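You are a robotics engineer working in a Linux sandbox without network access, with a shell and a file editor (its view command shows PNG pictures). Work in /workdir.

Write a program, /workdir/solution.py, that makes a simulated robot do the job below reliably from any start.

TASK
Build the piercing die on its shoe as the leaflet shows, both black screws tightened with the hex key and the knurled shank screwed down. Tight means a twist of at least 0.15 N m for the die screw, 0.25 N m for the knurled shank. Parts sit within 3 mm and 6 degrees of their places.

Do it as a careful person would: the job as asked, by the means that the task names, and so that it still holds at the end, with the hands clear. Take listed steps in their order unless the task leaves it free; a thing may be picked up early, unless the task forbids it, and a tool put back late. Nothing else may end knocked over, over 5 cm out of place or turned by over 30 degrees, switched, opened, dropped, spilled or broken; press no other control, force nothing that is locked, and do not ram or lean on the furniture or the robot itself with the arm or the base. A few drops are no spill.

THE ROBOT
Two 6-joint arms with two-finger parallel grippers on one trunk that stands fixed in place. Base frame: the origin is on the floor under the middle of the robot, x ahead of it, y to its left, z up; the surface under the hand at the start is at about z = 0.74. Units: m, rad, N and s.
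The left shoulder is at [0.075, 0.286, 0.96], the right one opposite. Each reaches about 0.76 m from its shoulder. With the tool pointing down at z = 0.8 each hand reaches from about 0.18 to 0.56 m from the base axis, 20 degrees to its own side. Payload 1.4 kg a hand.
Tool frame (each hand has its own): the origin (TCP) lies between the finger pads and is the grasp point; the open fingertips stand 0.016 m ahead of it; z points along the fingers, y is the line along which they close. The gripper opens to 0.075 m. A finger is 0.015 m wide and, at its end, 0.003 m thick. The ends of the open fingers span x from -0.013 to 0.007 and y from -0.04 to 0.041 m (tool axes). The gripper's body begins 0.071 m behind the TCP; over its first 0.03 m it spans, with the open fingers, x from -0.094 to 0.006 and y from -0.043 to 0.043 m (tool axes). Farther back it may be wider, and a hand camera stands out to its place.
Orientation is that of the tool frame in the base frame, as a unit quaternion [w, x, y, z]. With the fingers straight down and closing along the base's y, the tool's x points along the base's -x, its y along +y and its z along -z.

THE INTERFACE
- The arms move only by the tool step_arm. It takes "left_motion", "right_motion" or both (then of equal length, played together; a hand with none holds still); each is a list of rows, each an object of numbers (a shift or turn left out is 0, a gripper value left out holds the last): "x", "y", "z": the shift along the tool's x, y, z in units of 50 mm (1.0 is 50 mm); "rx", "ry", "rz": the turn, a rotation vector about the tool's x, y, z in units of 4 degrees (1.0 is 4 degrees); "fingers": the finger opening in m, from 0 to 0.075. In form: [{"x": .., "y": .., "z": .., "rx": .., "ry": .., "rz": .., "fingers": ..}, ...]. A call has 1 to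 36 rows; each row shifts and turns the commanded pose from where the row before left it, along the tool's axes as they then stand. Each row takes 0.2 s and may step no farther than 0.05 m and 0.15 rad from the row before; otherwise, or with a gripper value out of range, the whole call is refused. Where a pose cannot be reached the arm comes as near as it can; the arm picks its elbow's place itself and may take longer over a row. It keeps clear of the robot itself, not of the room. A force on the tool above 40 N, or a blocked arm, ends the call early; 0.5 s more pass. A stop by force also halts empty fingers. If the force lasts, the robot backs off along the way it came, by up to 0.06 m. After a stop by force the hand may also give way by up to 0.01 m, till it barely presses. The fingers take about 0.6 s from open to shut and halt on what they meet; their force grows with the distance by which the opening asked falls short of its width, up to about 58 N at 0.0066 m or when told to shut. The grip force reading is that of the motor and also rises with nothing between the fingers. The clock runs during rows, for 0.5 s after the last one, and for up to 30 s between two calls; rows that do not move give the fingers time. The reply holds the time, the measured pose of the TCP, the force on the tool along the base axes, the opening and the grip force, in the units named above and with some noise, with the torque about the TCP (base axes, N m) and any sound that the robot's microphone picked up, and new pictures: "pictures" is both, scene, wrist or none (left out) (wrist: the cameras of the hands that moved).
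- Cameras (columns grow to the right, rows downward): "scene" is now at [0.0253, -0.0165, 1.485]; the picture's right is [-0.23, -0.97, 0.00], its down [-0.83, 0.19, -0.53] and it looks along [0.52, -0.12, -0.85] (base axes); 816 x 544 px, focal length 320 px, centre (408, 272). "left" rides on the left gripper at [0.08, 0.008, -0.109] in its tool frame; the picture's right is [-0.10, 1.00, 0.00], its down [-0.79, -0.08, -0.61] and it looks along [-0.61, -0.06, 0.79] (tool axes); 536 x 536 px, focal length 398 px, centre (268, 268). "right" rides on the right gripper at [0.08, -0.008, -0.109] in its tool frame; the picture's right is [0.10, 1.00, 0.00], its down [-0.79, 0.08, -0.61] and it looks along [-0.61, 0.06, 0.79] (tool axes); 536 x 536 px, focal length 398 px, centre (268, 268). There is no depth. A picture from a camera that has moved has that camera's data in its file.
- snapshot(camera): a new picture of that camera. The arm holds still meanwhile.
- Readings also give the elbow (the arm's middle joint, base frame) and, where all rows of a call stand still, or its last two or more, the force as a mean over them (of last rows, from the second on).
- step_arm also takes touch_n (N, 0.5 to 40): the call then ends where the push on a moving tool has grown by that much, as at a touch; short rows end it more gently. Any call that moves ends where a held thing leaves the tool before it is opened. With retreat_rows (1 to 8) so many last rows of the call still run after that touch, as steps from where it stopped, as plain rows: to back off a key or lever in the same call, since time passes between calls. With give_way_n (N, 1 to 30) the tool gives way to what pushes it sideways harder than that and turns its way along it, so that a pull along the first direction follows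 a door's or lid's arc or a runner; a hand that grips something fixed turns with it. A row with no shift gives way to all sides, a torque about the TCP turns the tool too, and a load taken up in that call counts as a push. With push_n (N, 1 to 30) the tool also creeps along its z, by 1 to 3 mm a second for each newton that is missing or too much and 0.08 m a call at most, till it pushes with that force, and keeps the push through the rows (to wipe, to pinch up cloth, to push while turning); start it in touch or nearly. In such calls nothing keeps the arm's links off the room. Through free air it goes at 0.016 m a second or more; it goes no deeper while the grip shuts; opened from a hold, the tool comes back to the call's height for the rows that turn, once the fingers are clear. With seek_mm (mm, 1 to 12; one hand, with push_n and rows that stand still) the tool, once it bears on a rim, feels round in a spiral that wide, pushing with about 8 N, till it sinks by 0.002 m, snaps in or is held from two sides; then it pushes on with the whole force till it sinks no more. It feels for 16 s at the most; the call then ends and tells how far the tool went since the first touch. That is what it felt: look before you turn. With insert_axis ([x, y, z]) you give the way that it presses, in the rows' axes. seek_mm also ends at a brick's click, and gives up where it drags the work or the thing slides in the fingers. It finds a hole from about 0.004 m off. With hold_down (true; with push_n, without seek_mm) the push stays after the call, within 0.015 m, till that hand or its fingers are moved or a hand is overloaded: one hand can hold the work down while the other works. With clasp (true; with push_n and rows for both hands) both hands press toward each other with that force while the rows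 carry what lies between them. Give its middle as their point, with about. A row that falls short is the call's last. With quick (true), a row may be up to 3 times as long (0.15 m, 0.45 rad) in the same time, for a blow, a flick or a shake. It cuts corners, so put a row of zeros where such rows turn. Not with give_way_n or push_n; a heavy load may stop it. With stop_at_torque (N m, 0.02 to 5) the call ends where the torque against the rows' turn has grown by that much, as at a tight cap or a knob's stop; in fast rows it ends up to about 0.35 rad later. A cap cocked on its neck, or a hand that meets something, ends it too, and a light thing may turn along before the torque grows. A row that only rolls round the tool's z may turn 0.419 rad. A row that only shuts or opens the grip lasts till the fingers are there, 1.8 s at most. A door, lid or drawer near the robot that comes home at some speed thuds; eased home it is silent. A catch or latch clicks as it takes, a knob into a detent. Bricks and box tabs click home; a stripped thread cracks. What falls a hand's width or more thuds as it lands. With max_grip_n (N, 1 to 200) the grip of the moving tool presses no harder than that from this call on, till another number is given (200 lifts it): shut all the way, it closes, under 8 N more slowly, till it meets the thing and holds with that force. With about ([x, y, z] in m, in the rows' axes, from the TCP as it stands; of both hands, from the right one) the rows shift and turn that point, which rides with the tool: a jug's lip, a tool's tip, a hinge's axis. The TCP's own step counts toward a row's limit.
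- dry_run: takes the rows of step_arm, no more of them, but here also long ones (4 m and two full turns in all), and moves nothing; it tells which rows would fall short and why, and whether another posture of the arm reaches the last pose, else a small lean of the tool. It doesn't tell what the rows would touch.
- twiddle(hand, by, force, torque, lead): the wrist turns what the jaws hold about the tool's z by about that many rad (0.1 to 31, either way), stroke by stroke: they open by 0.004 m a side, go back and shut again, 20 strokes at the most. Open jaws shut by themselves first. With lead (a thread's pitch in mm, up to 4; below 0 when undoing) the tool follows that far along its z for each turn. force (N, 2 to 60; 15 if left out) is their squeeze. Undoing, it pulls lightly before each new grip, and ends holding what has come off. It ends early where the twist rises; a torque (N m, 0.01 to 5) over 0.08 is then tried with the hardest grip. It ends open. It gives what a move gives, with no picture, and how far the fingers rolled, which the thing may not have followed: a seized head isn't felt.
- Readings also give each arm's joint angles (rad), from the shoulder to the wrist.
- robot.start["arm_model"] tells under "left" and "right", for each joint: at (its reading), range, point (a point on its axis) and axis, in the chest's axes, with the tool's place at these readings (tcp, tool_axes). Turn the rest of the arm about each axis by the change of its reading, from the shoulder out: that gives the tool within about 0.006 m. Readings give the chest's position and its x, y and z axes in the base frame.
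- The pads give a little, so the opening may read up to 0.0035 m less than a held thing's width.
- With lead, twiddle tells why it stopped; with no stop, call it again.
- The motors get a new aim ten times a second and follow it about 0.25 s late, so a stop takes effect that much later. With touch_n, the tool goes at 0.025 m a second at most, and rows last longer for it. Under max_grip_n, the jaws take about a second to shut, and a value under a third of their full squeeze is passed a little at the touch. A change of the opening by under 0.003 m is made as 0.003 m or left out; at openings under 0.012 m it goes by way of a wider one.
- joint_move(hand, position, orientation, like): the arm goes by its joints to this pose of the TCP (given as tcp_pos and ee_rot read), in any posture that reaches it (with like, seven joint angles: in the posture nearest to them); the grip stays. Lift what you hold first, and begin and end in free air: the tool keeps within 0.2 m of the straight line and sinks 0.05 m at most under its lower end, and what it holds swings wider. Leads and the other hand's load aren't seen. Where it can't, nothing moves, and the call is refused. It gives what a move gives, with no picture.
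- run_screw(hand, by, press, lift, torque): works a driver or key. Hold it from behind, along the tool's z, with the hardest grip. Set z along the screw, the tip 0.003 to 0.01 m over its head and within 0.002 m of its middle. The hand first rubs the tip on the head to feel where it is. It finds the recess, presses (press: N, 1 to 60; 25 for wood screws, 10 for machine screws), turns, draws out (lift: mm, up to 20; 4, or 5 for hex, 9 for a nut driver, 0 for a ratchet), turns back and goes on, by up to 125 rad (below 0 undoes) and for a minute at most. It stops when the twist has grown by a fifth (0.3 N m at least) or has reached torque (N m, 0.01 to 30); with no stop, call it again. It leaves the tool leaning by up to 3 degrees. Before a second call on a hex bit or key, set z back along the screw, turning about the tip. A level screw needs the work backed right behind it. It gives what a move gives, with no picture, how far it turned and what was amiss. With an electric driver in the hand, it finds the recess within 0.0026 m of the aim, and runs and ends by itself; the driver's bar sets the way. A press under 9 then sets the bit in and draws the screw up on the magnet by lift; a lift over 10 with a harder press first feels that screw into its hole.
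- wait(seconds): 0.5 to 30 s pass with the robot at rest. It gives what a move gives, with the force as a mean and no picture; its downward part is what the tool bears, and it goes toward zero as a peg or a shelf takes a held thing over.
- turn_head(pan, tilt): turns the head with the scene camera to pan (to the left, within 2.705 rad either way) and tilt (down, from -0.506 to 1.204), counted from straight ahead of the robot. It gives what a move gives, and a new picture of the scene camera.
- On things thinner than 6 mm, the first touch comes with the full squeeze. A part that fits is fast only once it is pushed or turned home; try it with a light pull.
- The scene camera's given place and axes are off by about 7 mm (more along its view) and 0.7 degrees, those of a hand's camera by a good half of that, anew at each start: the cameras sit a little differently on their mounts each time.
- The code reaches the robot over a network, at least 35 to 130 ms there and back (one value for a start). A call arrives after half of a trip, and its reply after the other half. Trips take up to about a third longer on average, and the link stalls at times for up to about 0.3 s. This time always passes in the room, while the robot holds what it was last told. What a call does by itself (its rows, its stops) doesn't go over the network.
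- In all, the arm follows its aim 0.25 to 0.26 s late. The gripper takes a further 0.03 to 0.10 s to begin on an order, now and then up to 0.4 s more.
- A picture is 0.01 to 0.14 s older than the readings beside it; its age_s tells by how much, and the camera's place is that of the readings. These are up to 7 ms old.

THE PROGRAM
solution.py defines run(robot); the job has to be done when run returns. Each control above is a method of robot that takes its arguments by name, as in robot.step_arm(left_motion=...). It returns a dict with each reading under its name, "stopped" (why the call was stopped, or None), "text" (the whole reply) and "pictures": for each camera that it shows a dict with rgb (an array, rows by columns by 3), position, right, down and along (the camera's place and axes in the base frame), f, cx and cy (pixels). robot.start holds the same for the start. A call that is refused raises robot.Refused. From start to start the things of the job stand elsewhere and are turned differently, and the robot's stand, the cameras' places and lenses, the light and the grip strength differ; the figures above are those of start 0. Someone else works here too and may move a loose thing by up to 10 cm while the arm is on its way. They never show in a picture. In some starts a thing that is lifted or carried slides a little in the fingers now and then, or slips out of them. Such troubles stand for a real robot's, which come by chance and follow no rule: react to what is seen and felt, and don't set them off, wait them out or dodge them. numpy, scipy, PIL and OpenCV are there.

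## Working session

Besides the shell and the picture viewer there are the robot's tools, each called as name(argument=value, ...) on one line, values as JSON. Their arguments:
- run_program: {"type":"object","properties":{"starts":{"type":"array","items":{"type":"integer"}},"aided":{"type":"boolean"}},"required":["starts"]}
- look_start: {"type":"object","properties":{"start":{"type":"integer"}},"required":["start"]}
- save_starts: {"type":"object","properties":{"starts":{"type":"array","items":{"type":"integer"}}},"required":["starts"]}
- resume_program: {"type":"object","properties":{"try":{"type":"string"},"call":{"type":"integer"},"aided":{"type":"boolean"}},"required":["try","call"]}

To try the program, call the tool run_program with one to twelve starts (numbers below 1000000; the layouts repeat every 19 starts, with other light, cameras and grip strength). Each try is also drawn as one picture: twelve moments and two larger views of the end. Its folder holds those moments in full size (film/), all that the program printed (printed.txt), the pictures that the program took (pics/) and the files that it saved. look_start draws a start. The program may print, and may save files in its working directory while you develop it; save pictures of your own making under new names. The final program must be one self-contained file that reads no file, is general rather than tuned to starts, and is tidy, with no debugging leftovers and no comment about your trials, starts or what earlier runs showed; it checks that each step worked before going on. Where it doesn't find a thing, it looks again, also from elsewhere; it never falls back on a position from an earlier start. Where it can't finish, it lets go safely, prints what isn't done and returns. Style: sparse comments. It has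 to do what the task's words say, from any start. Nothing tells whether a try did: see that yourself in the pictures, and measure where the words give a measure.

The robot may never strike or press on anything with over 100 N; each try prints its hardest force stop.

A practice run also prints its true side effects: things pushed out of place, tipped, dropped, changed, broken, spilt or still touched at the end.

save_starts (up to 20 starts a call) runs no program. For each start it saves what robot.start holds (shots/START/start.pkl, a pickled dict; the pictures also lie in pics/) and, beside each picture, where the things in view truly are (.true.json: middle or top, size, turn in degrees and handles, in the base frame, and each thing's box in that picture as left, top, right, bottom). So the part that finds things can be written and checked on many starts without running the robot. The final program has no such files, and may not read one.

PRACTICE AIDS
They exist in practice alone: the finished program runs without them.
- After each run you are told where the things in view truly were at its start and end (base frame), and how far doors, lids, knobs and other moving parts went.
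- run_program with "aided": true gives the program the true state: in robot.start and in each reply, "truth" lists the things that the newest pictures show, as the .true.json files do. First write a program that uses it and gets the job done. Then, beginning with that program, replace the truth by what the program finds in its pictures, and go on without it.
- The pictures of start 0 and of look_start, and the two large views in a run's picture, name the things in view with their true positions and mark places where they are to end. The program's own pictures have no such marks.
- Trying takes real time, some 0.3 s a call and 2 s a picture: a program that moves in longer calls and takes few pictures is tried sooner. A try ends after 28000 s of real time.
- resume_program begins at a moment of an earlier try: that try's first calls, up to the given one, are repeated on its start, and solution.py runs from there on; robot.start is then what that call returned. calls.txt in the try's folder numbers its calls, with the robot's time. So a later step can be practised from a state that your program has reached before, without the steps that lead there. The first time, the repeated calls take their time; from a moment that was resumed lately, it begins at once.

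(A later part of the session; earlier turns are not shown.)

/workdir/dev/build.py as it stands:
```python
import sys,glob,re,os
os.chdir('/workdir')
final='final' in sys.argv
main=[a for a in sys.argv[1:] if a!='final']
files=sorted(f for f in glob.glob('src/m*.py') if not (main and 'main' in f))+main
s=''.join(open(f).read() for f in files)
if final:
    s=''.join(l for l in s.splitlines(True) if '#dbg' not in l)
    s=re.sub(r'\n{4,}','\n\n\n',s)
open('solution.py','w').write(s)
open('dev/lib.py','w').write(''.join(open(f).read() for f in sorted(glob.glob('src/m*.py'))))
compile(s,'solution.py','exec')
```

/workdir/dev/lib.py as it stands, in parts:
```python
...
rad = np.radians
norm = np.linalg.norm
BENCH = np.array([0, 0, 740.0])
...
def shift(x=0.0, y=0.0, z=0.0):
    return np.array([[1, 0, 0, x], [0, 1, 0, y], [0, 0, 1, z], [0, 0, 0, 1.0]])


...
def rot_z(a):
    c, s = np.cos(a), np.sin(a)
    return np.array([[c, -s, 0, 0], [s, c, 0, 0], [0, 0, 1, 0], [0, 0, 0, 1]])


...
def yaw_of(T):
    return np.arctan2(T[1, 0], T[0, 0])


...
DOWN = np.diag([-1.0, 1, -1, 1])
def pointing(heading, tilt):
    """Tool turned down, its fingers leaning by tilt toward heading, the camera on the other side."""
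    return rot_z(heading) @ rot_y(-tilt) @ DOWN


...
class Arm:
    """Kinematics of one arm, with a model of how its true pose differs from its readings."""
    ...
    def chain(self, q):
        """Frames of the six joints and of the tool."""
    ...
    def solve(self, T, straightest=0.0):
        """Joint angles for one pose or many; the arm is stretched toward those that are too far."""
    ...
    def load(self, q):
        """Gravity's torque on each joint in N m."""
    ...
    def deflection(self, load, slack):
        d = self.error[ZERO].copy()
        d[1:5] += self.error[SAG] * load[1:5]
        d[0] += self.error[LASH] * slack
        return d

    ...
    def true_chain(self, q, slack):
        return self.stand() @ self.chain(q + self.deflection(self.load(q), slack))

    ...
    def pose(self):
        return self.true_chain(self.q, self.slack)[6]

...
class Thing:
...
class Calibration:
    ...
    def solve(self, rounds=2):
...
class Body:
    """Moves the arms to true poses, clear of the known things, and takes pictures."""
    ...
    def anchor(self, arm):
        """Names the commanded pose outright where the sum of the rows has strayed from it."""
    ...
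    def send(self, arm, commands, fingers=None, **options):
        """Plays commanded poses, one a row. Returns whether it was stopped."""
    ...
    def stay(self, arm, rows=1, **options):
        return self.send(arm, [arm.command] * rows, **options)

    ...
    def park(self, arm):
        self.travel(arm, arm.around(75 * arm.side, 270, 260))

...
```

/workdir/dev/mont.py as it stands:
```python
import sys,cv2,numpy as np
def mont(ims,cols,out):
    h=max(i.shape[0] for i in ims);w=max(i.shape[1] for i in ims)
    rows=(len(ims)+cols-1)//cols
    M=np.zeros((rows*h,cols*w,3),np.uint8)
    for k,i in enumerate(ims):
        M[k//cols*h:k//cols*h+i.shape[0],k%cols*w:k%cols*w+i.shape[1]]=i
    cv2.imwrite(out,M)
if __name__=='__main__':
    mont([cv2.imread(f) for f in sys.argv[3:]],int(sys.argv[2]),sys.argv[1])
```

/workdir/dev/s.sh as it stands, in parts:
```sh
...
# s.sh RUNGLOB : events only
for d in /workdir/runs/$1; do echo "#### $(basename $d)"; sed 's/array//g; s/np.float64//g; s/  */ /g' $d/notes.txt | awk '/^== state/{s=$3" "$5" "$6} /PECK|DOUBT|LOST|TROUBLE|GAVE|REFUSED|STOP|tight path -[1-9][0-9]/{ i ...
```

```bash
cd /workdir && cut -c1-200 runs/055_start12/printed.txt | head -14; python - <<'E'
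import pickle
s=pickle.load(open('shots/12/start.pkl','rb'))
for k,v in s['arm_model']['right'].items(): print(k,v)
E
```

```text
to t 8.8 q [30.  34.8 60.1 65.   0.1 61.8] cmd [30.  35.  60.  65.  -0.  62.3] lag [-0.9 -0.4  0.9] F [-2.8 -1.2 -0.4] [-0.02  0.02 -0.02] 58.0 None []
near t 11.0 q [29.9 49.1 41.6 74.1 12.2 79.8] cmd [30.  49.  42.  74.  12.4 80.1] lag [ 1.4 -1.2  1.4] F [-5.7 -3.  -2.2] [ 0.   -0.05 -0.02] 58.0 None []
pitch t 12.4 q [28.  50.4 40.5 80.2 17.3 88.9] cmd [28.  51.  40.  88.  17.7 89. ] lag [28.5 14.1  4.8] F [-1.5  0.2 -2.5] [ 0.31 -0.71 -0.02] 58.0 None []
stay t 13.6 q [28.  50.6 40.3 80.4 17.3 88.8] cmd [28.  51.  40.  88.  17.7 89. ] lag [28.5 14.   4.6] F [-3.6 -0.9 -1.3] [ 0.37 -0.75 -0.02] 58.0 None []
to t 19.0 q [30.  35.3 59.9 65.4  0.2 62.5] cmd [30.  35.  60.  65.   0.  62.3] lag [-0.8 -0.4 -1.9] F [6.3 3.1 2.4] [-0.01  0.01  0.04] 58.0 None []
near t 21.2 q [29.8 48.6 42.4 73.5 12.4 79.7] cmd [30.  49.  42.  74.  12.4 80.1] lag [ 0.9 -1.   1.5] F [-6.6 -4.3 -1.6] [-0.01 -0.08 -0.09] 58.0 None []
elbow t 22.8 q [28.  56.5 30.1 72.9 17.3 88.7] cmd [28.  58.  25.8 75.  17.7 89. ] lag [-1.7 -2.5 -7.2] F [5.8 3.9 0. ] [-0.06  0.   -0.06] 58.0 None []
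stay t 24.0 q [28.  56.8 29.1 73.4 17.3 88.7] cmd [28.  58.  25.8 75.  17.7 89. ] lag [-1.3 -2.4 -5. ] F [ 0.5  0.4 -1.4] [-0.03  0.02 -0.03] 58.0 None []
to t 29.4 q [29.9 35.1 59.9 65.4  0.4  0.5] cmd [30. 35. 60. 65.  0. -0.] lag [-1.1 -1.1 -1.1] F [4.6 2.4 1.9] [0.01 0.03 0.02] 58.0 None []
near t 31.6 q [30.  49.1 41.8 74.   0.1  0.2] cmd [30. 49. 42. 74. -0.  0.] lag [0.7 0.4 0.1] F [-6.3 -2.5 -2.1] [0.05 0.01 0.02] 58.0 None []
elbow0 t 33.0 q [28.1 58.  25.3 74.7 -0.   0.1] cmd [28.  58.  25.8 75.   0.   0. ] lag [1.8 1.8 2.8] F [-5.7 -2.5 -0.9] [ 0.03 -0.06 -0.02] 58.0 None []
stay t 34.2 q [28.  57.4 26.8 72.8  0.   0.2] cmd [28.  58.  25.8 75.   0.   0. ] lag [5.6 3.3 1.8] F [-6.6 -2.  -2. ] [ 0.09 -0.17 -0.03] 58.0 None []
to t 39.6 q [29.8 35.2 59.9 65.4  0.3 62.3] cmd [30.  35.  60.  65.   0.  62.4] lag [-1.  -1.5 -1.8] F [5.4 2.9 2. ] [ 0.    0.03 -0.02] 58.0 None []
near t 43.0 q [29.9 49.  41.6 74.  12.3 80. ] cmd [30.  49.  42.  74.  12.4 80.3] lag [ 1.2 -0.3  1.7] F [4.4 2.2 2.3] [-0.01 -0.01 -0.04] 58.0 None []
at [0.22916, 0.16232, 0.0, 1.7174, 1.25489, 1.56539, 0.22619]
range [[-2.58309, 3.01942], [-1.53589, 2.05949], [0.0, 0.0], [0.03491, 3.05433], [-1.53589, 1.53589], [0.03491, 3.10669], [-2.05949, 2.05949]]
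point [[0.06, -0.3, -0.0409], [0.0795, -0.2954, 0.0], [0.0795, -0.2954, 0.0], [0.121, -0.2857, 0.2605], [0.3661, -0.2286, 0.2432], [0.4051, -0.2195, 0.1695], [0.3668, -0.2282, 0.1339]]
axis [[0.0, 0.0, 1.0], [-0.2272, 0.9739, 0.0], [0.0, 0.0, 0.0], [-0.2272, 0.9739, 0.0], [-0.2272, 0.9739, 0.0], [-0.9738, -0.2272, -0.0069], [0.0055, 0.0068, -1.0]]
slides [False, False, False, False, False, False, False]
tcp [0.3235, -0.2275, 0.0027]
tool_axes [[-1.0, -0.003, -0.0055], [-0.0031, 1.0, 0.0068], [0.0055, 0.0068, -1.0]]
```

View /workdir/runs/055_start12/film.png

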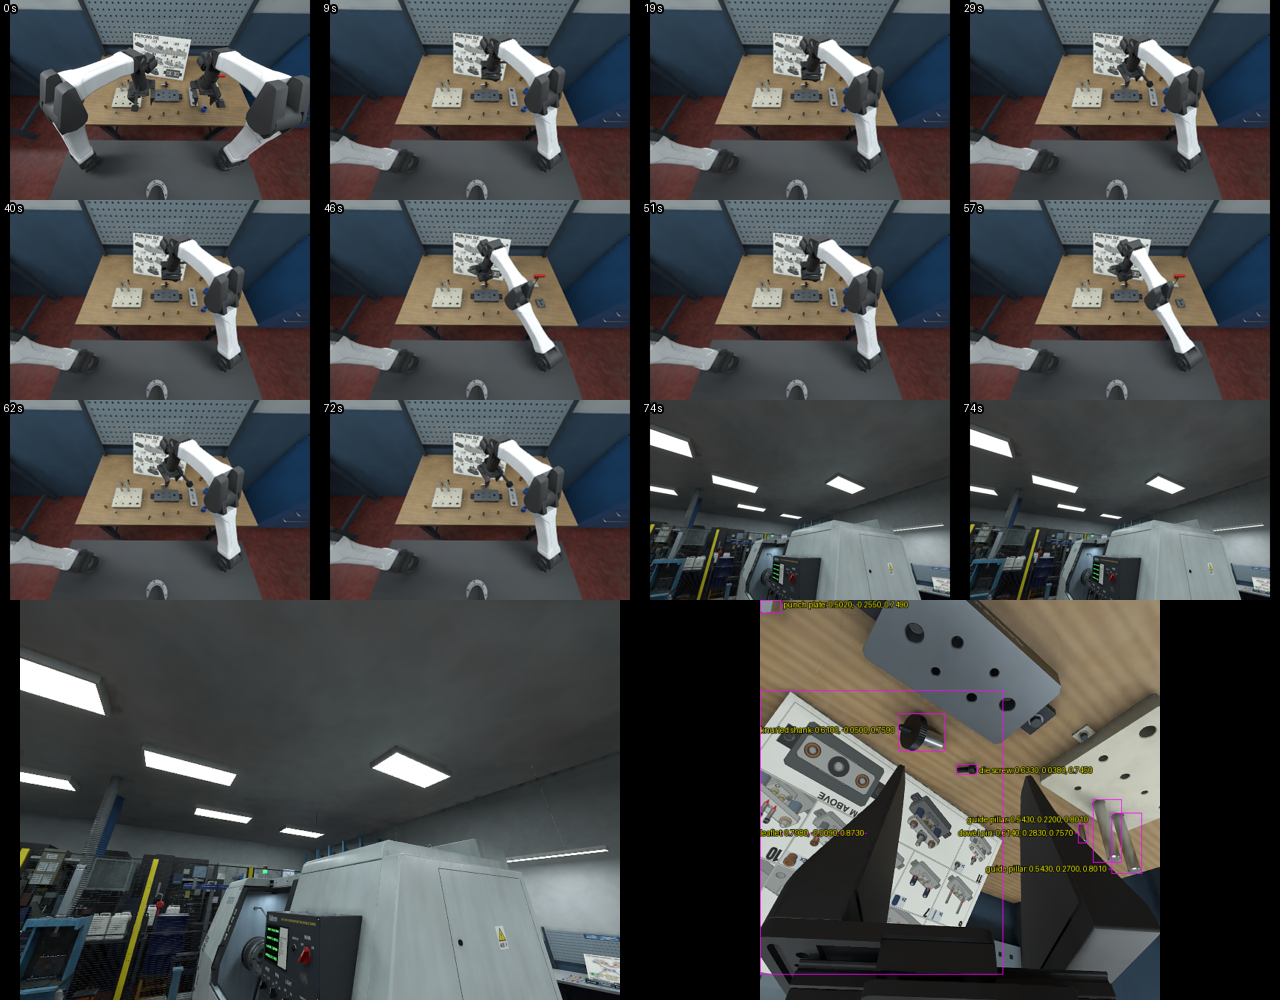

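```bash
cd /workdir && cat > dev/x_i.py <<'E'


def run(robot):
    b=Body(robot);a=b.arms[1]
    def log(tag):
        r=b.reply
        print(tag,'J',np.degrees(r['right_joint angles']).round(1),'q',np.degrees(a.q[1:4]).round(1),'cmd',np.degrees(a.solve(a.command)[1:4]).round(1),'lag',(a.reading-a.command)[:3,3].round(),'F',a.force,a.torque[:2],r['stopped'],[(k,r[k]) for k in r if 'reach' in k])
    def go(q,n,tag):
        q0=a.solve(a.command);q=rad(q)
        s=b.send(a,[a.chain(q0+(q-q0)*i/n)[6] for i in range(1,n+1)],58)
        if tag: log(tag)
    b.park(b.arms[0])
    for s,e in ((51,40),(35,40),(40,50),(35,60),(20,70),(58,30),(40,30)):
        go([15,s,e,60,0,0],24,'');b.anchor(a)
        for p in (70,76,82,87): go([15,s,e,p,0,0],4,f'{s} {e} {p}')
        if e==30 and s==58:
            print(b.reply['text'][:1500])
            b.anchor(a);log('anchored');b.stay(a,3);log('stay')
        print()
    go([30,35,60,65,0,0],20,'to')
    robot.turn_head(pan=2.6,tilt=-0.4)
E
python dev/build.py dev/x_common.py dev/x_i.py
```

```text
(no output)
```

run_program(starts=[12])

```text
start 12: the program ran to its end; ended at 94 s after 43 calls; force stops 0; side effects: none; picture: runs/056_start12/film.png
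truly, at the start (base frame, m): guide pillar middle [0.543, 0.27, 0.801], turned -90.0 degrees; dowel pin middle [0.369, 0.284, 0.757], turned 172.0 degrees; die button middle [0.412, 0.364, 0.752], turned 144.0 degrees; guide bush middle [0.677, -0.346, 0.753], turned 128.0 degrees; punch middle [0.627, 0.233, 0.764], turned -68.0 degrees; guide pillar middle [0.543, 0.22, 0.801], turned -90.0 degrees; dowel pin middle [0.614, 0.283, 0.757], turned 108.0 degrees; die button middle [0.371, -0.137, 0.752], turned 150.0 degrees; die spring middle [0.392, -0.313, 0.765], turned -86.0 degrees; punch middle [0.352, -0.037, 0.764], turned -54.0 degrees; die block middle [0.453, -0.449, 0.748], turned 5.0 degrees; punch plate middle [0.502, -0.255, 0.749], turned 0.0 degrees; die screw middle [0.336, 0.058, 0.745], turned 155.0 degrees; die screw middle [0.633, 0.038, 0.745], turned -33.0 degrees; knurled shank middle [0.61, -0.05, 0.759], turned 85.0 degrees; red hex key middle [0.618, -0.44, 0.805], turned -90.0 degrees
truly, at the end (base frame, m): guide pillar middle [0.543, 0.27, 0.801], turned -90.0 degrees; dowel pin middle [0.369, 0.284, 0.757], turned 172.0 degrees; guide pillar middle [0.543, 0.22, 0.801], turned -90.0 degrees; dowel pin middle [0.614, 0.283, 0.757], turned 108.0 degrees; die button middle [0.371, -0.137, 0.752], turned 150.0 degrees; punch middle [0.352, -0.037, 0.764], turned -54.0 degrees; punch plate middle [0.502, -0.255, 0.749], turned 0.0 degrees; die screw middle [0.336, 0.058, 0.745], turned 155.0 degrees; die screw middle [0.633, 0.038, 0.745], turned -33.0 degrees; knurled shank middle [0.61, -0.05, 0.759], turned 85.0 degrees; leaflet middle [0.798, -0.009, 0.873], turned -101.0 degrees
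85.2] cmd [20. 70. 87.] lag [ 7.  2. -1.] F [3.9 1.6 2.4] [-0.01 -0.13] None []

58 30 70 J [15.1 58.5  0.  29.3 70.  90.1  0. ] q [58.7 28.9 70.2] cmd [58. 30. 70.] lag [ 2.  1. -1.] F [-6.9 -1.7 -1.9] [ 0.05 -0.02] None []
58 30 76 J [15.  57.3  0.  31.3 75.1 90.  -0.1] q [57.2 31.6 74.9] cmd [58. 30. 76.] lag [ 0. -0.  0.] F [-6.8 -1.8 -2.3] [-0.01 -0.04] None []
58 30 82 J [15.2 57.2  0.  31.5 76.2 90.1 -0.1] q [57.  31.9 75.9] cmd [58. 30. 82.] lag [20.  6.  1.] F [-8.9 -2.5 -2.4] [ 0.15 -0.53] None []
58 30 87 J [15.2 58.4  0.  29.5 75.3 90.1 -0.1] q [58.3 29.6 75.3] cmd [58. 30. 87.] lag [49. 15. -1.] F [-9.7 -2.2 -6.8] [ 0.32 -1.26] None []
time_s: 72.8
left_tcp_pos: [0.1299, 0.5653, 1.0026]
left_ee_rot: [0.008, -0.61, 0.792, 0.011]
left_contact_force: [0.4, 0.5, -0.7]
left_ft_torque: [0.03, -0.01, 0.07]
left_gripper_width: 0.075
left_grasp_force: 0.2
left_joint angles: [-1.307, 0.155, 0.0, 1.564, 1.396, 1.58, 0.005]
left_elbow: [0.076, 0.3591, 1.221]
right_tcp_pos: [0.5568, -0.1654, 0.9246]
right_ee_rot: [0.145, -0.131, 0.981, 0.018]
right_contact_force: [-9.7, -2.2, -6.8]
right_ft_torque: [0.32, -1.26, 0.02]
right_gripper_width: 0.058
right_grasp_force: 0.0
right_joint angles: [0.265, 1.019, 0.0, 0.515, 1.314, 1.573, -0.002]
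right_elbow: [0.2959, -0.236, 1.0981]
right joints allow a turn about the tool's z of: [2.094, -2.094]
chest position: [0.0002, 0.0001, 0.9601]
chest axes: [[1.0, 0.0, -0.0001], [0.0, 1.0, 0.0], [0.0001, 0.0, 1.0]]
head pan, tilt: [-0.005, 1.028]
anchored J [15.1 58.4  0.  29.5 75.6 90.1 -0.1] q [58.3 29.8 75.4] cmd [58. 30. 87.] lag [48. 13. -1.] F [-0.5 -0.2 -3.5] [ 0.34 -1.28] None []
stay J [15.1 58.4  0.  29.5 75.6 90.1 -0.1] q [58.3 29.7 75.5] cmd [58. 30. 87.] lag [48. 13. -1.] F [ 0.3  0.5 -3.9] [ 0.37 -1.24] None []

40 30 70 J [14.9 39.6  0.  30.2 69.6 90.   0.1] q [39.5 30.3 69.4] cmd [40. 30. 70.] lag [ 1. -0.  3.] F [-4.6 -1.1 -3.2] [ 0.05 -0.06] None []
40 30 76 J [15.  39.9  0.  30.  75.8 90.   0. ] q [40.  29.9 76. ] cmd [40. 30. 76.] lag [ 0. -0.  1.] F [-4.2 -1.4 -2.4] [ 0.02 -0.03] None []
40 30 82 J [14.9 40.4  0.  29.3 78.4 90.  -0.1] q [40.7 28.7 78.7] cmd [40. 30. 82.] lag [16.  4.  6.] F [-5.5 -2.6 -5. ] [ 0.11 -0.41] None []
40 30 87 J [14.9 39.6  0.  30.8 79.4 89.9 -0.1] q [39.6 30.8 79.4] cmd [40. 30. 87.] lag [28.  7.  8.] F [-6.8 -2.  -6.8] [ 0.19 -0.79] None []

to J [29.9 35.2  0.  60.  65.1 89.9  0.2] q [35.3 59.8 65.3] cmd [35. 60. 65.] lag [-0. -1. -2.] F [-3.5 -2.2 -1.3] [0.   0.01] None []
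```

```bash
cd /workdir && cut -c1-220 runs/056_start12/printed.txt
```

```text
51 40 70 J [15.  51.3  0.  39.  70.3 90.   0.1] q [51.4 39.  70.4] cmd [51. 40. 70.] lag [1. 0. 2.] F [-6.8 -1.9 -2.6] [ 0.04 -0.04] None []
51 40 76 J [14.8 51.1  0.  40.1 75.7 89.9  0. ] q [51.  40.1 75.6] cmd [51. 40. 76.] lag [ 1. -1. -1.] F [-6.8 -1.6 -2.4] [-0.06 -0.04] None []
51 40 82 J [14.9 50.8  0.  40.6 79.8 89.9 -0.1] q [50.8 40.8 79.8] cmd [51. 40. 82.] lag [ 7.  2. -2.] F [-1.4 -0.5 -1.9] [ 0.06 -0.21] None []
51 40 87 J [15.  51.4  0.  39.7 79.9 90.  -0.1] q [51.4 39.7 79.9] cmd [51. 40. 87.] lag [30.  8. -4.] F [ 4.1  1.  -1. ] [ 0.19 -0.77] None []

35 40 70 J [15.  35.3  0.  39.6 70.  90.1  0.1] q [35.4 39.5 70.1] cmd [35. 40. 70.] lag [ 2.  0. -0.] F [5.4 1.4 3.7] [0.01 0.05] None []
35 40 76 J [15.  34.7  0.  40.5 75.5 90.1  0. ] q [34.6 40.9 75.2] cmd [35. 40. 76.] lag [ 1. -0. -0.] F [3.3 0.7 2.2] [ 0.   -0.02] None []
35 40 82 J [15.1 34.7  0.  40.2 81.6 90.1  0. ] q [34.8 40.  81.8] cmd [35. 40. 82.] lag [1. 0. 1.] F [-6.  -1.5 -4.6] [ 0.   -0.02] None []
35 40 87 J [15.1 34.8  0.  40.5 82.2 90.1 -0.1] q [34.7 40.7 82.1] cmd [35. 40. 87.] lag [18.  5.  3.] F [ 3.6 -0.2  0. ] [ 0.13 -0.49] None []

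40 50 70 J [15.2 40.   0.  50.4 69.4 90.   0. ] q [40.1 50.3 69.5] cmd [40. 50. 70.] lag [ 1.  2. -2.] F [8.5 1.8 1.9] [-0.01  0.04] None []
40 50 76 J [15.  40.   0.  50.2 75.5 90.  -0.1] q [40.1 50.  75.6] cmd [40. 50. 76.] lag [ 1.  1. -1.] F [3.5 1.7 0.6] [ 0.03 -0.04] None []
40 50 82 J [15.  40.1  0.  50.  81.6 90.  -0.1] q [39.9 50.3 81.4] cmd [40. 50. 82.] lag [ 2.  1. -1.] F [-0.2  0.7  0. ] [ 0.   -0.02] None []
40 50 87 J [15.  40.   0.  50.6 82.6 89.9 -0.2] q [40.  50.6 82.6] cmd [40. 50. 87.] lag [16.  4. -4.] F [5.  2.  0.5] [ 0.13 -0.36] None []

35 60 70 J [15.  34.9  0.  60.4 69.6 90.   0. ] q [35.  60.1 69.8] cmd [35. 60. 70.] lag [ 0. -0. -0.] F [-5.9 -1.3 -2.1] [-0.02 -0.02] None []
35 60 76 J [15.  35.2  0.  59.7 76.  89.9 -0.1] q [35.3 59.5 76.2] cmd [35. 60. 76.] lag [1. 0. 0.] F [-6.7 -1.4 -2.2] [-0.01 -0.01] None []
35 60 82 J [15.  35.1  0.  60.3 81.5 90.  -0.1] q [35.  60.4 81.4] cmd [35. 60. 82.] lag [ 1.  0. -2.] F [6.  2.4 0.5] [ 0.   -0.05] None []
35 60 87 J [15.  35.2  0.  59.8 83.7 89.9 -0.2] q [35.2 59.9 83.6] cmd [35. 60. 87.] lag [14.  4. -3.] F [ 0.7  0.1 -1.5] [ 0.13 -0.35] None []

20 70 70 J [15.  20.1  0.  70.4 69.2 90.   0. ] q [20.1 70.4 69.3] cmd [20. 70. 70.] lag [ 2.  0. -2.] F [4.2 1.3 2.4] [-0.03 -0.01] None []
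20 70 76 J [14.9 19.9  0.  70.4 75.2 90.  -0.1] q [19.9 70.5 75.3] cmd [20. 70. 76.] lag [ 2.  0. -1.] F [3.8 0.7 2.5] [ 0.01 -0.02] None []
20 70 82 J [14.8 20.1  0.  70.  81.6 90.  -0.2] q [20.  70.  81.6] cmd [20. 70. 82.] lag [ 2. -1. -0.] F [3.1 1.8 1.6] [0. 0.] None []
20 70 87 J [15.  20.1  0.  70.  85.2 90.  -0.2] q [20.  70.1 85.2] cmd [20. 70. 87.] lag [ 7.  2. -1.] F [3.9 1.6 2.4] [-0.01 -0.13] None []

58 30 70 J [15.1 58.5  0.  29.3 70.  90.1  0. ] q [58.7 28.9 70.2] cmd [58. 30. 70.] lag [ 2.  1. -1.] F [-6.9 -1.7 -1.9] [ 0.05 -0.02] None []
58 30 76 J [15.  57.3  0.  31.3 75.1 90.  -0.1] q [57.2 31.6 74.9] cmd [58. 30. 76.] lag [ 0. -0.  0.] F [-6.8 -1.8 -2.3] [-0.01 -0.04] None []
58 30 82 J [15.2 57.2  0.  31.5 76.2 90.1 -0.1] q [57.  31.9 75.9] cmd [58. 30. 82.] lag [20.  6.  1.] F [-8.9 -2.5 -2.4] [ 0.15 -0.53] None []
58 30 87 J [15.2 58.4  0.  29.5 75.3 90.1 -0.1] q [58.3 29.6 75.3] cmd [58. 30. 87.] lag [49. 15. -1.] F [-9.7 -2.2 -6.8] [ 0.32 -1.26] None []
time_s: 72.8
left_tcp_pos: [0.1299, 0.5653, 1.0026]
left_ee_rot: [0.008, -0.61, 0.792, 0.011]
left_contact_force: [0.4, 0.5, -0.7]
left_ft_torque: [0.03, -0.01, 0.07]
left_gripper_width: 0.075
left_grasp_force: 0.2
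left_joint angles: [-1.307, 0.155, 0.0, 1.564, 1.396, 1.58, 0.005]
left_elbow: [0.076, 0.3591, 1.221]
right_tcp_pos: [0.5568, -0.1654, 0.9246]
right_ee_rot: [0.145, -0.131, 0.981, 0.018]
right_contact_force: [-9.7, -2.2, -6.8]
right_ft_torque: [0.32, -1.26, 0.02]
right_gripper_width: 0.058
right_grasp_force: 0.0
right_joint angles: [0.265, 1.019, 0.0, 0.515, 1.314, 1.573, -0.002]
right_elbow: [0.2959, -0.236, 1.0981]
right joints allow a turn about the tool's z of: [2.094, -2.094]
chest position: [0.0002, 0.0001, 0.9601]
chest axes: [[1.0, 0.0, -0.0001], [0.0, 1.0, 0.0], [0.0001, 0.0, 1.0]]
head pan, tilt: [-0.005, 1.028]
anchored J [15.1 58.4  0.  29.5 75.6 90.1 -0.1] q [58.3 29.8 75.4] cmd [58. 30. 87.] lag [48. 13. -1.] F [-0.5 -0.2 -3.5] [ 0.34 -1.28] None []
stay J [15.1 58.4  0.  29.5 75.6 90.1 -0.1] q [58.3 29.7 75.5] cmd [58. 30. 87.] lag [48. 13. -1.] F [ 0.3  0.5 -3.9] [ 0.37 -1.24] None []

40 30 70 J [14.9 39.6  0.  30.2 69.6 90.   0.1] q [39.5 30.3 69.4] cmd [40. 30. 70.] lag [ 1. -0.  3.] F [-4.6 -1.1 -3.2] [ 0.05 -0.06] None []
40 30 76 J [15.  39.9  0.  30.  75.8 90.   0. ] q [40.  29.9 76. ] cmd [40. 30. 76.] lag [ 0. -0.  1.] F [-4.2 -1.4 -2.4] [ 0.02 -0.03] None []
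40 30 82 J [14.9 40.4  0.  29.3 78.4 90.  -0.1] q [40.7 28.7 78.7] cmd [40. 30. 82.] lag [16.  4.  6.] F [-5.5 -2.6 -5. ] [ 0.11 -0.41] None []
40 30 87 J [14.9 39.6  0.  30.8 79.4 89.9 -0.1] q [39.6 30.8 79.4] cmd [40. 30. 87.] lag [28.  7.  8.] F [-6.8 -2.  -6.8] [ 0.19 -0.79] None []

to J [29.9 35.2  0.  60.  65.1 89.9  0.2] q [35.3 59.8 65.3] cmd [35. 60. 65.] lag [-0. -1. -2.] F [-3.5 -2.2 -1.3] [0.   0.01] None []
```

```bash
cd /workdir/dev && cat data.py | head -40; cat > e9.py <<'E'
from data import *
import glob,pickle
for d in sorted(glob.glob('../runs/05[013]_start*')):
    try: L=pickle.load(open(d+'/log.pkl','rb'))
    except Exception as e: continue
    KIND={'guide pillar':'pillar','dowel pin':'pin','die button':'button','die spring':'spring','punch':'punch','die screw':'screw','guide bush':'bush','punch plate':'plate','die block':'block','knurled shank':'shank','red hex key':'key'}
    offs=[];P=[]
    for k,p in L['things']:
        c=[np.array(t['centre'])*1e3-BENCH for t in L['truth'].values() if KIND.get(t['name'])==k]
        if c:
            m=Thing(k,p).middle;o=min(c,key=lambda c:norm(c-m))-m
            offs.append(o);P.append(m)
    off=np.median(offs,0)
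    print(d[8:],'off',off.round(1),end=' ')
    for name,e in zip(('left','right'),L['err']):
        a=Arm(name,L['start']);a.error=e
        print('|',name[0],'mount',e[11:14].round(0),'zero',np.degrees(e[:6]).round(1),'start',(a.pose[:3,3]+off-a.reading[:3,3]).round(0),end=' ')
    print()
E
OMP_NUM_THREADS=1 python e9.py
```

```text
from lib import *
import glob
from mont import mont
def load(f):
    d=pickle.load(open(f,'rb'))
    arms={n:Arm(n,d['start']) for n in('left','right')};V=[]
    for n,p,q,sl,w in d['views']:
        a=arms.get(n)
        if a: a.q,a.slack,a.width=q,sl,w
        V.append(View(p,a))
    T={}
    for L in d['truth']:
        for t in L or []: T[(t['name'],tuple(np.round(t['centre'],2)))]=t
    return arms,V,list(T.values())
def ortho(v,x0,x1,y0,y1,z,s):
    x,y=np.meshgrid(np.arange(x1,x0,-s),np.arange(y1,y0,-s),indexing='ij')
    return sample(v.rgb,v.project(np.dstack([x,y,0*x+z])))[:,:,::-1].copy()
class Run:
    def __init__(s,f):
        if not f.endswith('pkl'): f=sorted(glob.glob(f'/workdir/runs/{f}/log.pkl'))[-1]
        s.d=d=pickle.load(open(f,'rb'));s.arms={n:Arm(n,d['start']) for n in('left','right')}
        for a,e in zip(s.arms.values(),d['err']): a.error=e
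        s.things=[Thing(*t) for t in d['things']];s.truth=list((d['truth'] or {}).values())
        s.pics=[l for l in d['log'] if l[0] in('pic','cal')]
    def view(s,l):
        if isinstance(l,int): l=s.pics[l]
        a=s.arms[l[1]];a.q,a.slack,a.width=l[4:7];p=dict(s.d['start']['pictures'][l[1]],rgb=l[3]);v=View(p,a);v.tag=l[2];return v
    def thing(s,k): return [t for t in s.things if t.kind==k][0]
def overlay(v,things,centre=None,half=60,s=4,others=(),gamma=.8):
    im=np.clip((v.rgb[:,:,::-1]/255.)**gamma*255,0,255).astype(np.uint8)
    c=np.array([268,268]) if centre is None else np.clip(v.project(centre).astype(int),half,536-half)
    if centre is None: half=268
    im=cv2.resize(im[c[1]-half:c[1]+half,c[0]-half:c[0]+half],None,fx=s,fy=s,interpolation=cv2.INTER_CUBIC)
    for t in things:
        P=edge_points(v,t,t.pose,others)[0]
        for p in v.project(apply(t.pose,P)): cv2.circle(im,tuple(np.round(((p-c+half+.5)*s-.5)*8).astype(int).tolist()),7,(0,255,0),-1,cv2.LINE_AA,3)
    return im
Arm.astray=np.zeros(3)
def state(f):
    b=Builder.__new__(Builder);b.__dict__.update(pickle.load(open('/workdir/runs/'+f,'rb')));b.__dict__.setdefault('holder',None);b.__dict__.setdefault('doubt',1.0);b.clouds={a:hand_cloud(a.side) for a in b.arms}
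050_start10 off [-2.5 -0.7 -0. ] | l mount [-0.  1.  4.] zero [-0.3 -0.2 -0.7 -1.   0.5  1.3] start [-0.  2.  3.] | r mount [ 2. -1.  1.] zero [-0.9  0.3 -1.   0.2  2.9  1.4] start [-2.  0.  3.] 
050_start11 off [ 0.1  8.3 -0. ] | l mount [-3.  4.  3.] zero [-1.2 -0.2 -0.7 -3.8 -0.3  1.9] start [14.  6.  3.] | r mount [ 3. -3.  0.] zero [-2.1  0.5 -0.8  1.1  2.7 -1.9] start [-3.  7.  2.] 
050_start12 off [ 5.3 19.3 -0.2] | l mount [-3. -1.  2.] zero [-2.1  0.  -1.4 -2.2 -0.4  0.8] start [2. 0. 1.] | r mount [ 4.  1. -3.] zero [-2.2  0.2  0.1  4.4 -1.   2.2] start [-9.  2.  1.] 
050_start13 off [-10.7   1.8  -0.2] | l mount [0. 0. 3.] zero [-0.1 -0.2 -0.4 -3.  -0.3  1.3] start [-1.  7.  2.] | r mount [ 0. -1.  2.] zero [-0.1 -0.  -0.8 -2.2 -0.2 -1.2] start [-2. -4.  2.] 
050_start14 off [ -6.5 -18.4  -0.1] | l mount [3. 1. 0.] zero [ 1.6 -0.  -0.4  1.8  1.2 -1.7] start [-18. -10.   3.] | r mount [-2. -1. -0.] zero [ 1.6 -0.3 -1.3 -3.6  2.6  2.8] start [ 8. -5.  1.] 
050_start15 off [ 8.7 -5.2 -0.2] | l mount [ 1. -2.  1.] zero [ 0.7 -0.1 -0.3  2.8  0.1 -0.9] start [-2.  2.  2.] | r mount [-0.  2. -1.] zero [ 0.5  0.3 -1.   1.   0.6  4.9] start [ 3. -5.  2.] 
050_start16 off [ 9.4 -9.6 -0.1] | l mount [2. 3. 5.] zero [ 1.1  1.1 -0.   1.3  0.3  2.7] start [ 1. -7.  2.] | r mount [-1. -3. -1.] zero [ 1.3  0.2 -0.7 -1.6  1.5 -1.1] start [ 1.  2. -1.] 
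050_start9 off [ 4.9 -2.7 -0.2] | l mount [1. 1. 5.] zero [ 1.1 -0.   0.3  1.  -2.6 -0.1] start [-3.  0.  2.] | r mount [-1. -1.  1.] zero [ 0.1  0.7 -0.2  0.1  1.6  4.6] start [ 1. -3.  1.] 
051_start1 off [ 8.4  2.8 -0.2] | l mount [0. 2. 6.] zero [-0.2  0.5  0.5 -0.1 -0.9  3.3] start [ 5. -3.  3.] | r mount [ 1. -3.  2.] zero [-0.5  0.3  0.2  1.7  0.7 -0.2] start [-1. -3.  1.] 
051_start10 off [-0.5 -1.3 -0. ] | l mount [-1.  2.  4.] zero [-0.4 -0.3 -0.4 -1.1  0.5  1.3] start [1. 1. 3.] | r mount [ 2. -2.  1.] zero [-0.7 -0.  -0.3 -0.2  2.9  1.1] start [-1.  0.  3.] 
051_start11 off [-1.2  7.9 -0. ] | l mount [-2.  3.  4.] zero [-1.2 -0.1 -0.6 -3.9 -0.4  1.9] start [13.  5.  3.] | r mount [ 3. -3.  3.] zero [-2.1  0.1 -0.3  0.5  2.9 -1.8] start [-3.  6.  3.] 
051_start12 off [ 5.  19.2 -0.2] | l mount [-3. -2.  2.] zero [-1.9 -0.  -0.9 -2.3 -0.4  0.8] start [2. 0. 1.] | r mount [ 3.  2. -5.] zero [-2.3  0.6 -1.3  5.3 -1.1  2.8] start [-7.  2.  2.] 
051_start13 off [-11.2  -0.6  -0.2] | l mount [0. 1. 2.] zero [ 0.  -0.  -0.7 -2.9 -0.3  1.2] start [-1.  6.  2.] | r mount [ 1. -0.  2.] zero [-0.1  0.1 -0.4 -2.7 -0.1 -0.9] start [-2. -6.  0.] 
051_start14 off [ -8.1 -17.6  -0.1] | l mount [ 2.  0. -0.] zero [ 1.8  0.1 -0.4  1.8  1.3 -1.9] start [-20.  -9.   2.] | r mount [-2.  0.  2.] zero [ 1.6 -1.1 -0.6 -4.1  2.5  2.7] start [ 5. -4.  2.] 
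051_start17 off [  0.7 -12.7  -0.2] | l mount [ 3. -2.  2.] zero [ 2.2  0.1 -0.1  1.6 -0.8 -3.4] start [-3. -1.  2.] | r mount [-3.  2.  1.] zero [ 2.2 -0.1 -0.9 -3.2 -1.8  0.8] start [7. 2. 0.] 
051_start18 off [-0.8 -1.5 -0.2] | l mount [1. 2. 4.] zero [ 1.   0.4 -0.3 -0.  -2.5 -1. ] start [-2. -0.  2.] | r mount [-0. -2.  4.] zero [-0.1  0.7 -0.1 -1.3  1.7  0.9] start [1. 0. 2.] 
053_start0 off [-0.2  2.9 -0.2] | l mount [-1.  0.  3.] zero [-0.9  0.3 -0.9 -0.9  1.3  1.9] start [ 1. -2.  1.] | r mount [ 2. -0.  5.] zero [-0.4  0.2 -0.5 -0.2  0.2  0.3] start [-0.  1.  3.] 
053_start11 off [-0.4  7.3 -0. ] | l mount [-2.  3.  3.] zero [-1.2 -0.2 -0.7 -3.7 -0.3  1.9] start [14.  5.  3.] | r mount [ 3. -3.  3.] zero [-2.2  0.  -0.2  0.6  2.8 -1.8] start [-3.  6.  3.] 
053_start12 off [ 4.8 19.8 -0.2] | l mount [-3. -2.  1.] zero [-2.   0.  -1.1 -2.2 -0.4  0.9] start [3. 0. 1.] | r mount [ 3.  2. -5.] zero [-2.2  0.5 -1.3  5.2 -1.2  2.9] start [-7.  3.  2.] 
053_start17 off [  0.2 -12.5  -0.2] | l mount [ 4. -3.  3.] zero [ 2.3 -0.   0.2  1.3 -0.9 -3.4] start [-3. -1.  2.] | r mount [-3.  3.  1.] zero [ 2.2  0.1 -0.8 -3.2 -1.8  1. ] start [6. 3. 0.] 
053_start2 off [17.1  2.2 -0.1] | l mount [1. 4. 4.] zero [ 0.   0.6 -0.1  3.  -1.6  2. ] start [0. 6. 2.] | r mount [-0. -5.  1.] zero [ 0.1  0.2 -0.2  3.   1.6  0.4] start [ 1. -4.  1.] 
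053_start6 off [ 2.3  5.3 -0.2] | l mount [-0.  1.  3.] zero [ 0.2  0.2 -0.8 -0.3 -2.2  1. ] start [-1.  1.  2.] | r mount [ 1. -1. -1.] zero [-0.9  0.6 -1.3  2.1  0.9  0.8] start [-1. -3.  1.] 
053_start7 off [ 6.5  7.4 -0.2] | l mount [-1.  1.  4.] zero [-1.1  0.6 -0.7 -0.7  0.1  0.4] start [9. 4. 3.] | r mount [ 2. -1.  1.] zero [-1.   0.3  0.1  2.3  0.5  1.4] start [-1. -2.  1.] 
053_start8 off [  1.6 -15.1  -0.2] | l mount [ 4. -0.  2.] zero [ 2.1 -0.  -0.1  2.2 -0.3  0.4] start [-2. -2.  2.] | r mount [-3.  1.  3.] zero [ 2.6  0.  -0.7 -4.2 -0.1  5.2] start [ 22. -16.   2.] 
```

```bash
cd /workdir/dev && cat > e9.py <<'E'
from data import *
import glob,pickle
KIND={'guide pillar':'pillar','dowel pin':'pin','die button':'button','die spring':'spring','punch':'punch','die screw':'screw','guide bush':'bush','punch plate':'plate','die block':'block','knurled shank':'shank','red hex key':'key'}
R=[]
for d in sorted(glob.glob('../runs/04[79]_start*')+glob.glob('../runs/05[013]_start*')):
    try: L=pickle.load(open(d+'/log.pkl','rb'))
    except Exception as e: continue
    offs=[];P=[]
    for k,p in L['things']:
        c=[np.array(t['centre'])*1e3-BENCH for t in L['truth'].values() if KIND.get(t['name'])==k]
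        if c:
            m=Thing(k,p).middle;o=min(c,key=lambda c:norm(c-m))-m
            if norm(o)<30: offs.append(o);P.append(m)
    off=np.median(offs,0);P=np.array(P);offs=np.array(offs);Pc=P-P.mean(0)
    th=(Pc[:,0]*offs[:,1]-Pc[:,1]*offs[:,0]).sum()/(Pc[:,:2]**2).sum()
    arms=[]
    for name,e in zip(('left','right'),L['err']):
        a=Arm(name,L['start']);a.error=e;arms.append(a)
    shoe=[p for k,p in L['things'] if k=='shoe'][0]
    R.append((d[8:],off,th,arms,shoe,P.mean(0)))
pickle.dump(R,open('offs.pkl','wb'))
for d,off,th,arms,shoe,pm in R: print(d,off.round(1),np.degrees(th).round(2),shoe[:2,3].round(),np.degrees(yaw_of(shoe)).round())
res=[]
for x,y,z,mode in product((300,350,400,450,500),(0,100,200,300),(20,60,150),(0,1)):
    E=[]
    for d,off,th,arms,shoe,pm in R:
        e=[]
        for a in arms:
            p=np.array([x,y*a.side,z]);T=shift(*p)@pointing(mode*np.arctan2(*(p-a.base)[1::-1]),0)
            e.append(a.true_chain(a.solve(T),0)[6][:3,3]+off-p)
        E.append(e)
    E=np.array(E)[...,:2];res.append((np.sqrt((E**2).mean()),np.sqrt((E.mean(1)**2).mean()),x,y,z,mode))
for r in sorted(res)[:5]: print(np.round(r,1))
for r in sorted(res,key=lambda r:r[1])[:5]: print(np.round(r,1))
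E
OMP_NUM_THREADS=1 python e9.py
```

```text
047_start0 [-1.   2.6 -0.2] 0.39 [ 508. -162.] 90.0
047_start2 [16.4  1.7 -0.1] -0.1 [342. -13.] 91.0
047_start3 [-4.  -4.1 -0.2] -0.07 [ 413. -107.] 91.0
047_start4 [-2.5 -5.3 -0.2] -1.08 [ 461. -105.] 91.0
049_start0 [ 0.2  2.8 -0.2] 0.44 [ 508. -163.] 90.0
049_start2 [17.   1.9 -0.1] -0.1 [341. -13.] 91.0
049_start5 [ 2.2 -4.9 -0.2] -0.52 [ 406. -105.] 91.0
049_start6 [ 3.2  4.4 -0.2] 0.68 [503. -65.] 90.0
049_start7 [ 6.4  6.3 -0.2] 0.73 [ 451. -116.] 89.0
049_start8 [  1.3 -14.3  -0.2] -2.35 [460.   4.] 93.0
050_start10 [-2.5 -0.7 -0. ] 0.2 [ 509. -109.] 90.0
050_start11 [ 0.1  8.3 -0. ] 1.59 [ 454. -319.] 89.0
050_start12 [ 3.5 16.9  0. ] 2.32 [501. -80.] 88.0
050_start13 [-10.7   1.8  -0.2] 0.16 [518.  39.] 90.0
050_start14 [ -6.  -16.9  -0.1] -2.27 [ 417. -144.] 92.0
050_start15 [ 8.7 -5.2 -0.2] -0.78 [500. -55.] 91.0
050_start16 [ 9.4 -9.6 -0.1] -1.36 [351. 199.] 92.0
050_start9 [ 4.9 -2.7 -0.2] -0.48 [504. -58.] 91.0
051_start1 [ 8.4  2.8 -0.2] 0.24 [ 449. -113.] 90.0
051_start10 [-0.5 -1.3 -0. ] 0.0 [ 508. -109.] 90.0
051_start11 [-1.2  7.9 -0. ] 1.53 [ 455. -318.] 89.0
051_start12 [ 3.4 18.1  0. ] 2.26 [501. -80.] 88.0
051_start13 [-11.2  -0.6  -0.2] 0.06 [519.  41.] 90.0
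051_start14 [ -7.4 -16.6  -0.1] -2.33 [ 418. -144.] 92.0
051_start17 [  0.7 -12.7  -0.2] -1.92 [410.   1.] 92.0
051_start18 [-0.8 -1.5 -0.2] -0.36 [ 459. -108.] 91.0
053_start0 [-0.2  2.9 -0.2] 0.32 [ 507. -163.] 90.0
053_start11 [-0.4  7.3 -0. ] 1.45 [ 455. -318.] 89.0
053_start12 [ 2.7 18.4  0. ] 2.32 [502. -80.] 88.0
053_start17 [  0.2 -12.5  -0.2] -1.73 [411.   1.] 92.0
053_start2 [17.1  2.2 -0.1] -0.24 [341. -12.] 90.0
053_start6 [ 2.3  5.3 -0.2] 0.68 [504. -65.] 90.0
053_start7 [ 6.5  7.4 -0.2] 0.96 [ 450. -117.] 89.0
053_start8 [  1.6 -15.1  -0.2] -2.34 [460.   4.] 92.0
[  3.8   2.4 350.  100.  150.    0. ]
[  3.8   2.7 400.  100.  150.    0. ]
[  3.9   2.2 300.  100.  150.    0. ]
[  4.    3.1 450.  100.  150.    0. ]
[  4.    1.9 350.  200.  150.    0. ]
[  4.1   1.8 300.  200.  150.    1. ]
[  4.    1.8 350.  200.  150.    1. ]
[  4.    1.9 350.  200.  150.    0. ]
[  4.1   1.9 300.  200.  150.    0. ]
[  5.5   1.9 450.  300.   60.    0. ]
```

```bash
cd /workdir/dev && cat > e10.py <<'E'
from data import *
import pickle
R=pickle.load(open('offs.pkl','rb'))
Q=[(15,51.4,39.7,79.9,0,0),(15,34.8,40.5,82.2,0,0),(15,40,50.6,82.6,0,0),(15,35.2,59.8,83.7,0,0),(15,20.1,70,85.2,0,0),(15,58.4,29.5,75.5,0,0),(15,39.6,30.8,79.4,0,0),(28,50.5,40.4,80.3,17.3,89),(28,59.4,28.4,74.9,17.4,89),(28,60.1,27.5,74.4,0,0),(28,57.4,26.8,72.8,0,0)]
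for d,off,th,arms,shoe,pm in R:
    if d.endswith('start12'):
        a=arms[1];G=shift(*shoe[:3,3]+off)@rot_z(th)@shift(*-shoe[:3,3])
        print(d,'gauge',[np.degrees(a.solve(G@a.true_chain(rad(q),0)[6])[2:4]).round(1) for q in Q])
        def bent(q):
            dq=a.deflection(a.load(q),0);dq[0]=0;return a.chain(q+dq)[6]
        for ref in ((350,-150,150),(400,-100,60),(300,-200,250)):
            q0=a.solve(shift(*ref)@DOWN);c=(a.chain(q0)[6]-bent(q0))[:3,3]
            print(ref,c.round(),[np.degrees(a.solve(shift(*c)@bent(rad(q)))[3]).round(1) for q in Q])
E
OMP_NUM_THREADS=1 python e10.py | sed 's/np.float64//g; s/array//g'
```

```text
050_start12 gauge [([18.5, 94.5]), ([28.6, 91.7]), ([41.4, 90.8]), ([52.9, 90.7]), ([65.6, 90.7]), ([13.8, 87.4]), ([13.8, 91.6]), ([24.2, 92.5]), ([13.8, 86.5]), ([13.8, 85.3]), ([13.8, 83.3])]
(350, -150, 150) [19. 13.  1.] [(97.1), (99.2), (94.9), (93.4), (92.6), (87.6), (91.5), (97.6), (86.3), (85.4), (83.4)]
(400, -100, 60) [20. 15.  3.] [(97.2), (99.3), (96.3), (94.2), (93.1), (87.7), (91.6), (97.7), (86.3), (85.5), (83.4)]
(300, -200, 250) [18. 11.  0.] [(97.0), (99.2), (93.8), (92.7), (92.0), (87.5), (91.5), (97.6), (86.3), (85.4), (83.3)]
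051_start12 gauge [([18.3, 94.6]), ([29.3, 91.6]), ([41.1, 91.1]), ([52.4, 90.9]), ([65.1, 90.9]), ([13.8, 87.5]), ([13.8, 91.9]), ([22.8, 93.2]), ([13.8, 86.5]), ([13.8, 85.4]), ([13.8, 83.5])]
(350, -150, 150) [16. 13. -2.] [(97.1), (97.7), (93.5), (92.6), (92.2), (87.7), (91.9), (97.7), (86.4), (85.6), (83.6)]
(400, -100, 60) [16. 14.  0.] [(97.3), (99.7), (94.7), (93.5), (92.9), (87.9), (92.0), (97.8), (86.5), (85.7), (83.7)]
(300, -200, 250) [16. 11. -4.] [(97.0), (95.0), (92.8), (92.1), (91.7), (87.5), (91.8), (97.6), (86.3), (85.4), (83.4)]
053_start12 gauge [([19.7, 93.9]), ([29.6, 91.4]), ([41.4, 90.9]), ([52.6, 90.8]), ([65.3, 90.9]), ([13.8, 87.5]), ([13.8, 91.9]), ([23.6, 92.8]), ([13.8, 86.5]), ([13.8, 85.4]), ([13.8, 83.5])]
(350, -150, 150) [16. 13. -2.] [(97.1), (97.1), (93.3), (92.5), (92.0), (87.7), (91.9), (97.6), (86.3), (85.5), (83.5)]
(400, -100, 60) [16. 15. -0.] [(97.2), (99.6), (94.3), (93.2), (92.7), (87.8), (92.0), (97.7), (86.4), (85.7), (83.7)]
(300, -200, 250) [16. 12. -4.] [(96.9), (94.9), (92.7), (92.0), (91.6), (87.5), (91.7), (97.5), (86.2), (85.4), (83.4)]
```

```bash
cd /workdir/dev && cat > e11.py <<'E'
from data import *
import pickle
R=pickle.load(open('offs.pkl','rb'))
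res=[]
def G_(off,th,pm): return shift(*pm+off)@rot_z(th)@shift(*-pm)
for d,off,th,arms,shoe,pm in R:
    G=G_(off,th,pm)
    print(d,[((G@a.pose)[:3,3]-a.reading[:3,3]).round().tolist() for a in arms],[a.reading[:3,3].round().tolist() for a in arms],[np.degrees(a.error[0]+th).round(1).item() for a in arms])
for x,y,z,mode,tilt in product((250,300,350,400,450,500),(0,100,200,300),(20,60,150,250),(0,1),(0,20)):
    E=[]
    for d,off,th,arms,shoe,pm in R:
        e=[];G=G_(off,th,pm)
        for a in arms:
            p=np.array([x,y*a.side,z]);T=shift(*p)@pointing(mode*np.arctan2(*(p-a.base)[1::-1]),rad(tilt))
            e.append((G@a.true_chain(a.solve(T),0)[6])[:3,3]-p)
        E.append(e)
    E=np.array(E)[...,:2];res.append((np.sqrt((E**2).mean()),x,y,z,mode,tilt))
for r in sorted(res)[:8]: print(np.round(r,1))
E
OMP_NUM_THREADS=1 python e11.py | tail -22
```

```text
051_start11 [[-3.0, 2.0, 3.0], [-0.0, 2.0, 3.0]] [[315.0, 348.0, 222.0], [294.0, -350.0, 250.0]] [0.4, -0.6]
051_start12 [[-2.0, -7.0, 2.0], [1.0, -5.0, 2.0]] [[322.0, 81.0, 224.0], [324.0, -228.0, 223.0]] [0.4, 0.0]
051_start13 [[-2.0, 6.0, 2.0], [-1.0, -6.0, 0.0]] [[247.0, 476.0, 255.0], [273.0, -445.0, 272.0]] [0.1, -0.0]
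051_start14 [[-0.0, -2.0, 2.0], [-2.0, 3.0, 2.0]] [[297.0, 397.0, 218.0], [288.0, -269.0, 223.0]] [-0.6, -0.8]
051_start17 [[3.0, 2.0, 2.0], [1.0, 6.0, 0.0]] [[341.0, 201.0, 223.0], [309.0, -129.0, 223.0]] [0.3, 0.3]
051_start18 [[-1.0, 1.0, 2.0], [-0.0, 1.0, 2.0]] [[260.0, 85.0, 264.0], [343.0, -196.0, 223.0]] [0.6, -0.5]
053_start0 [[-0.0, -3.0, 1.0], [0.0, -0.0, 3.0]] [[266.0, 68.0, 270.0], [283.0, -177.0, 256.0]] [-0.6, -0.0]
053_start11 [[-1.0, 2.0, 3.0], [-0.0, 2.0, 3.0]] [[315.0, 348.0, 222.0], [294.0, -350.0, 250.0]] [0.3, -0.7]
053_start12 [[-2.0, -7.0, 1.0], [1.0, -5.0, 2.0]] [[322.0, 81.0, 224.0], [324.0, -228.0, 223.0]] [0.3, 0.1]
053_start17 [[2.0, 2.0, 2.0], [1.0, 6.0, 0.0]] [[341.0, 201.0, 223.0], [309.0, -129.0, 223.0]] [0.6, 0.4]
053_start2 [[1.0, 6.0, 2.0], [0.0, -4.0, 1.0]] [[346.0, 194.0, 223.0], [353.0, -178.0, 223.0]] [-0.2, -0.2]
053_start6 [[-2.0, -1.0, 2.0], [0.0, -5.0, 1.0]] [[305.0, 134.0, 246.0], [321.0, -93.0, 223.0]] [0.9, -0.2]
053_start7 [[1.0, 1.0, 3.0], [0.0, -6.0, 1.0]] [[278.0, 436.0, 245.0], [289.0, -166.0, 250.0]] [-0.2, -0.0]
053_start8 [[2.0, 5.0, 2.0], [1.0, -9.0, 2.0]] [[299.0, 152.0, 261.0], [279.0, -437.0, 282.0]] [-0.2, 0.3]
[  1.1 400.  300.  150.    0.    0. ]
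[  1.1 400.  300.  150.    1.    0. ]
[  1.1 450.  300.  150.    0.    0. ]
[  1.1 450.  300.  150.    1.    0. ]
[  1.1 350.  300.  150.    0.    0. ]
[  1.1 350.  300.  150.    1.    0. ]
[  1.1 450.  300.   60.    0.    0. ]
[  1.1 450.  300.   60.    1.    0. ]
```

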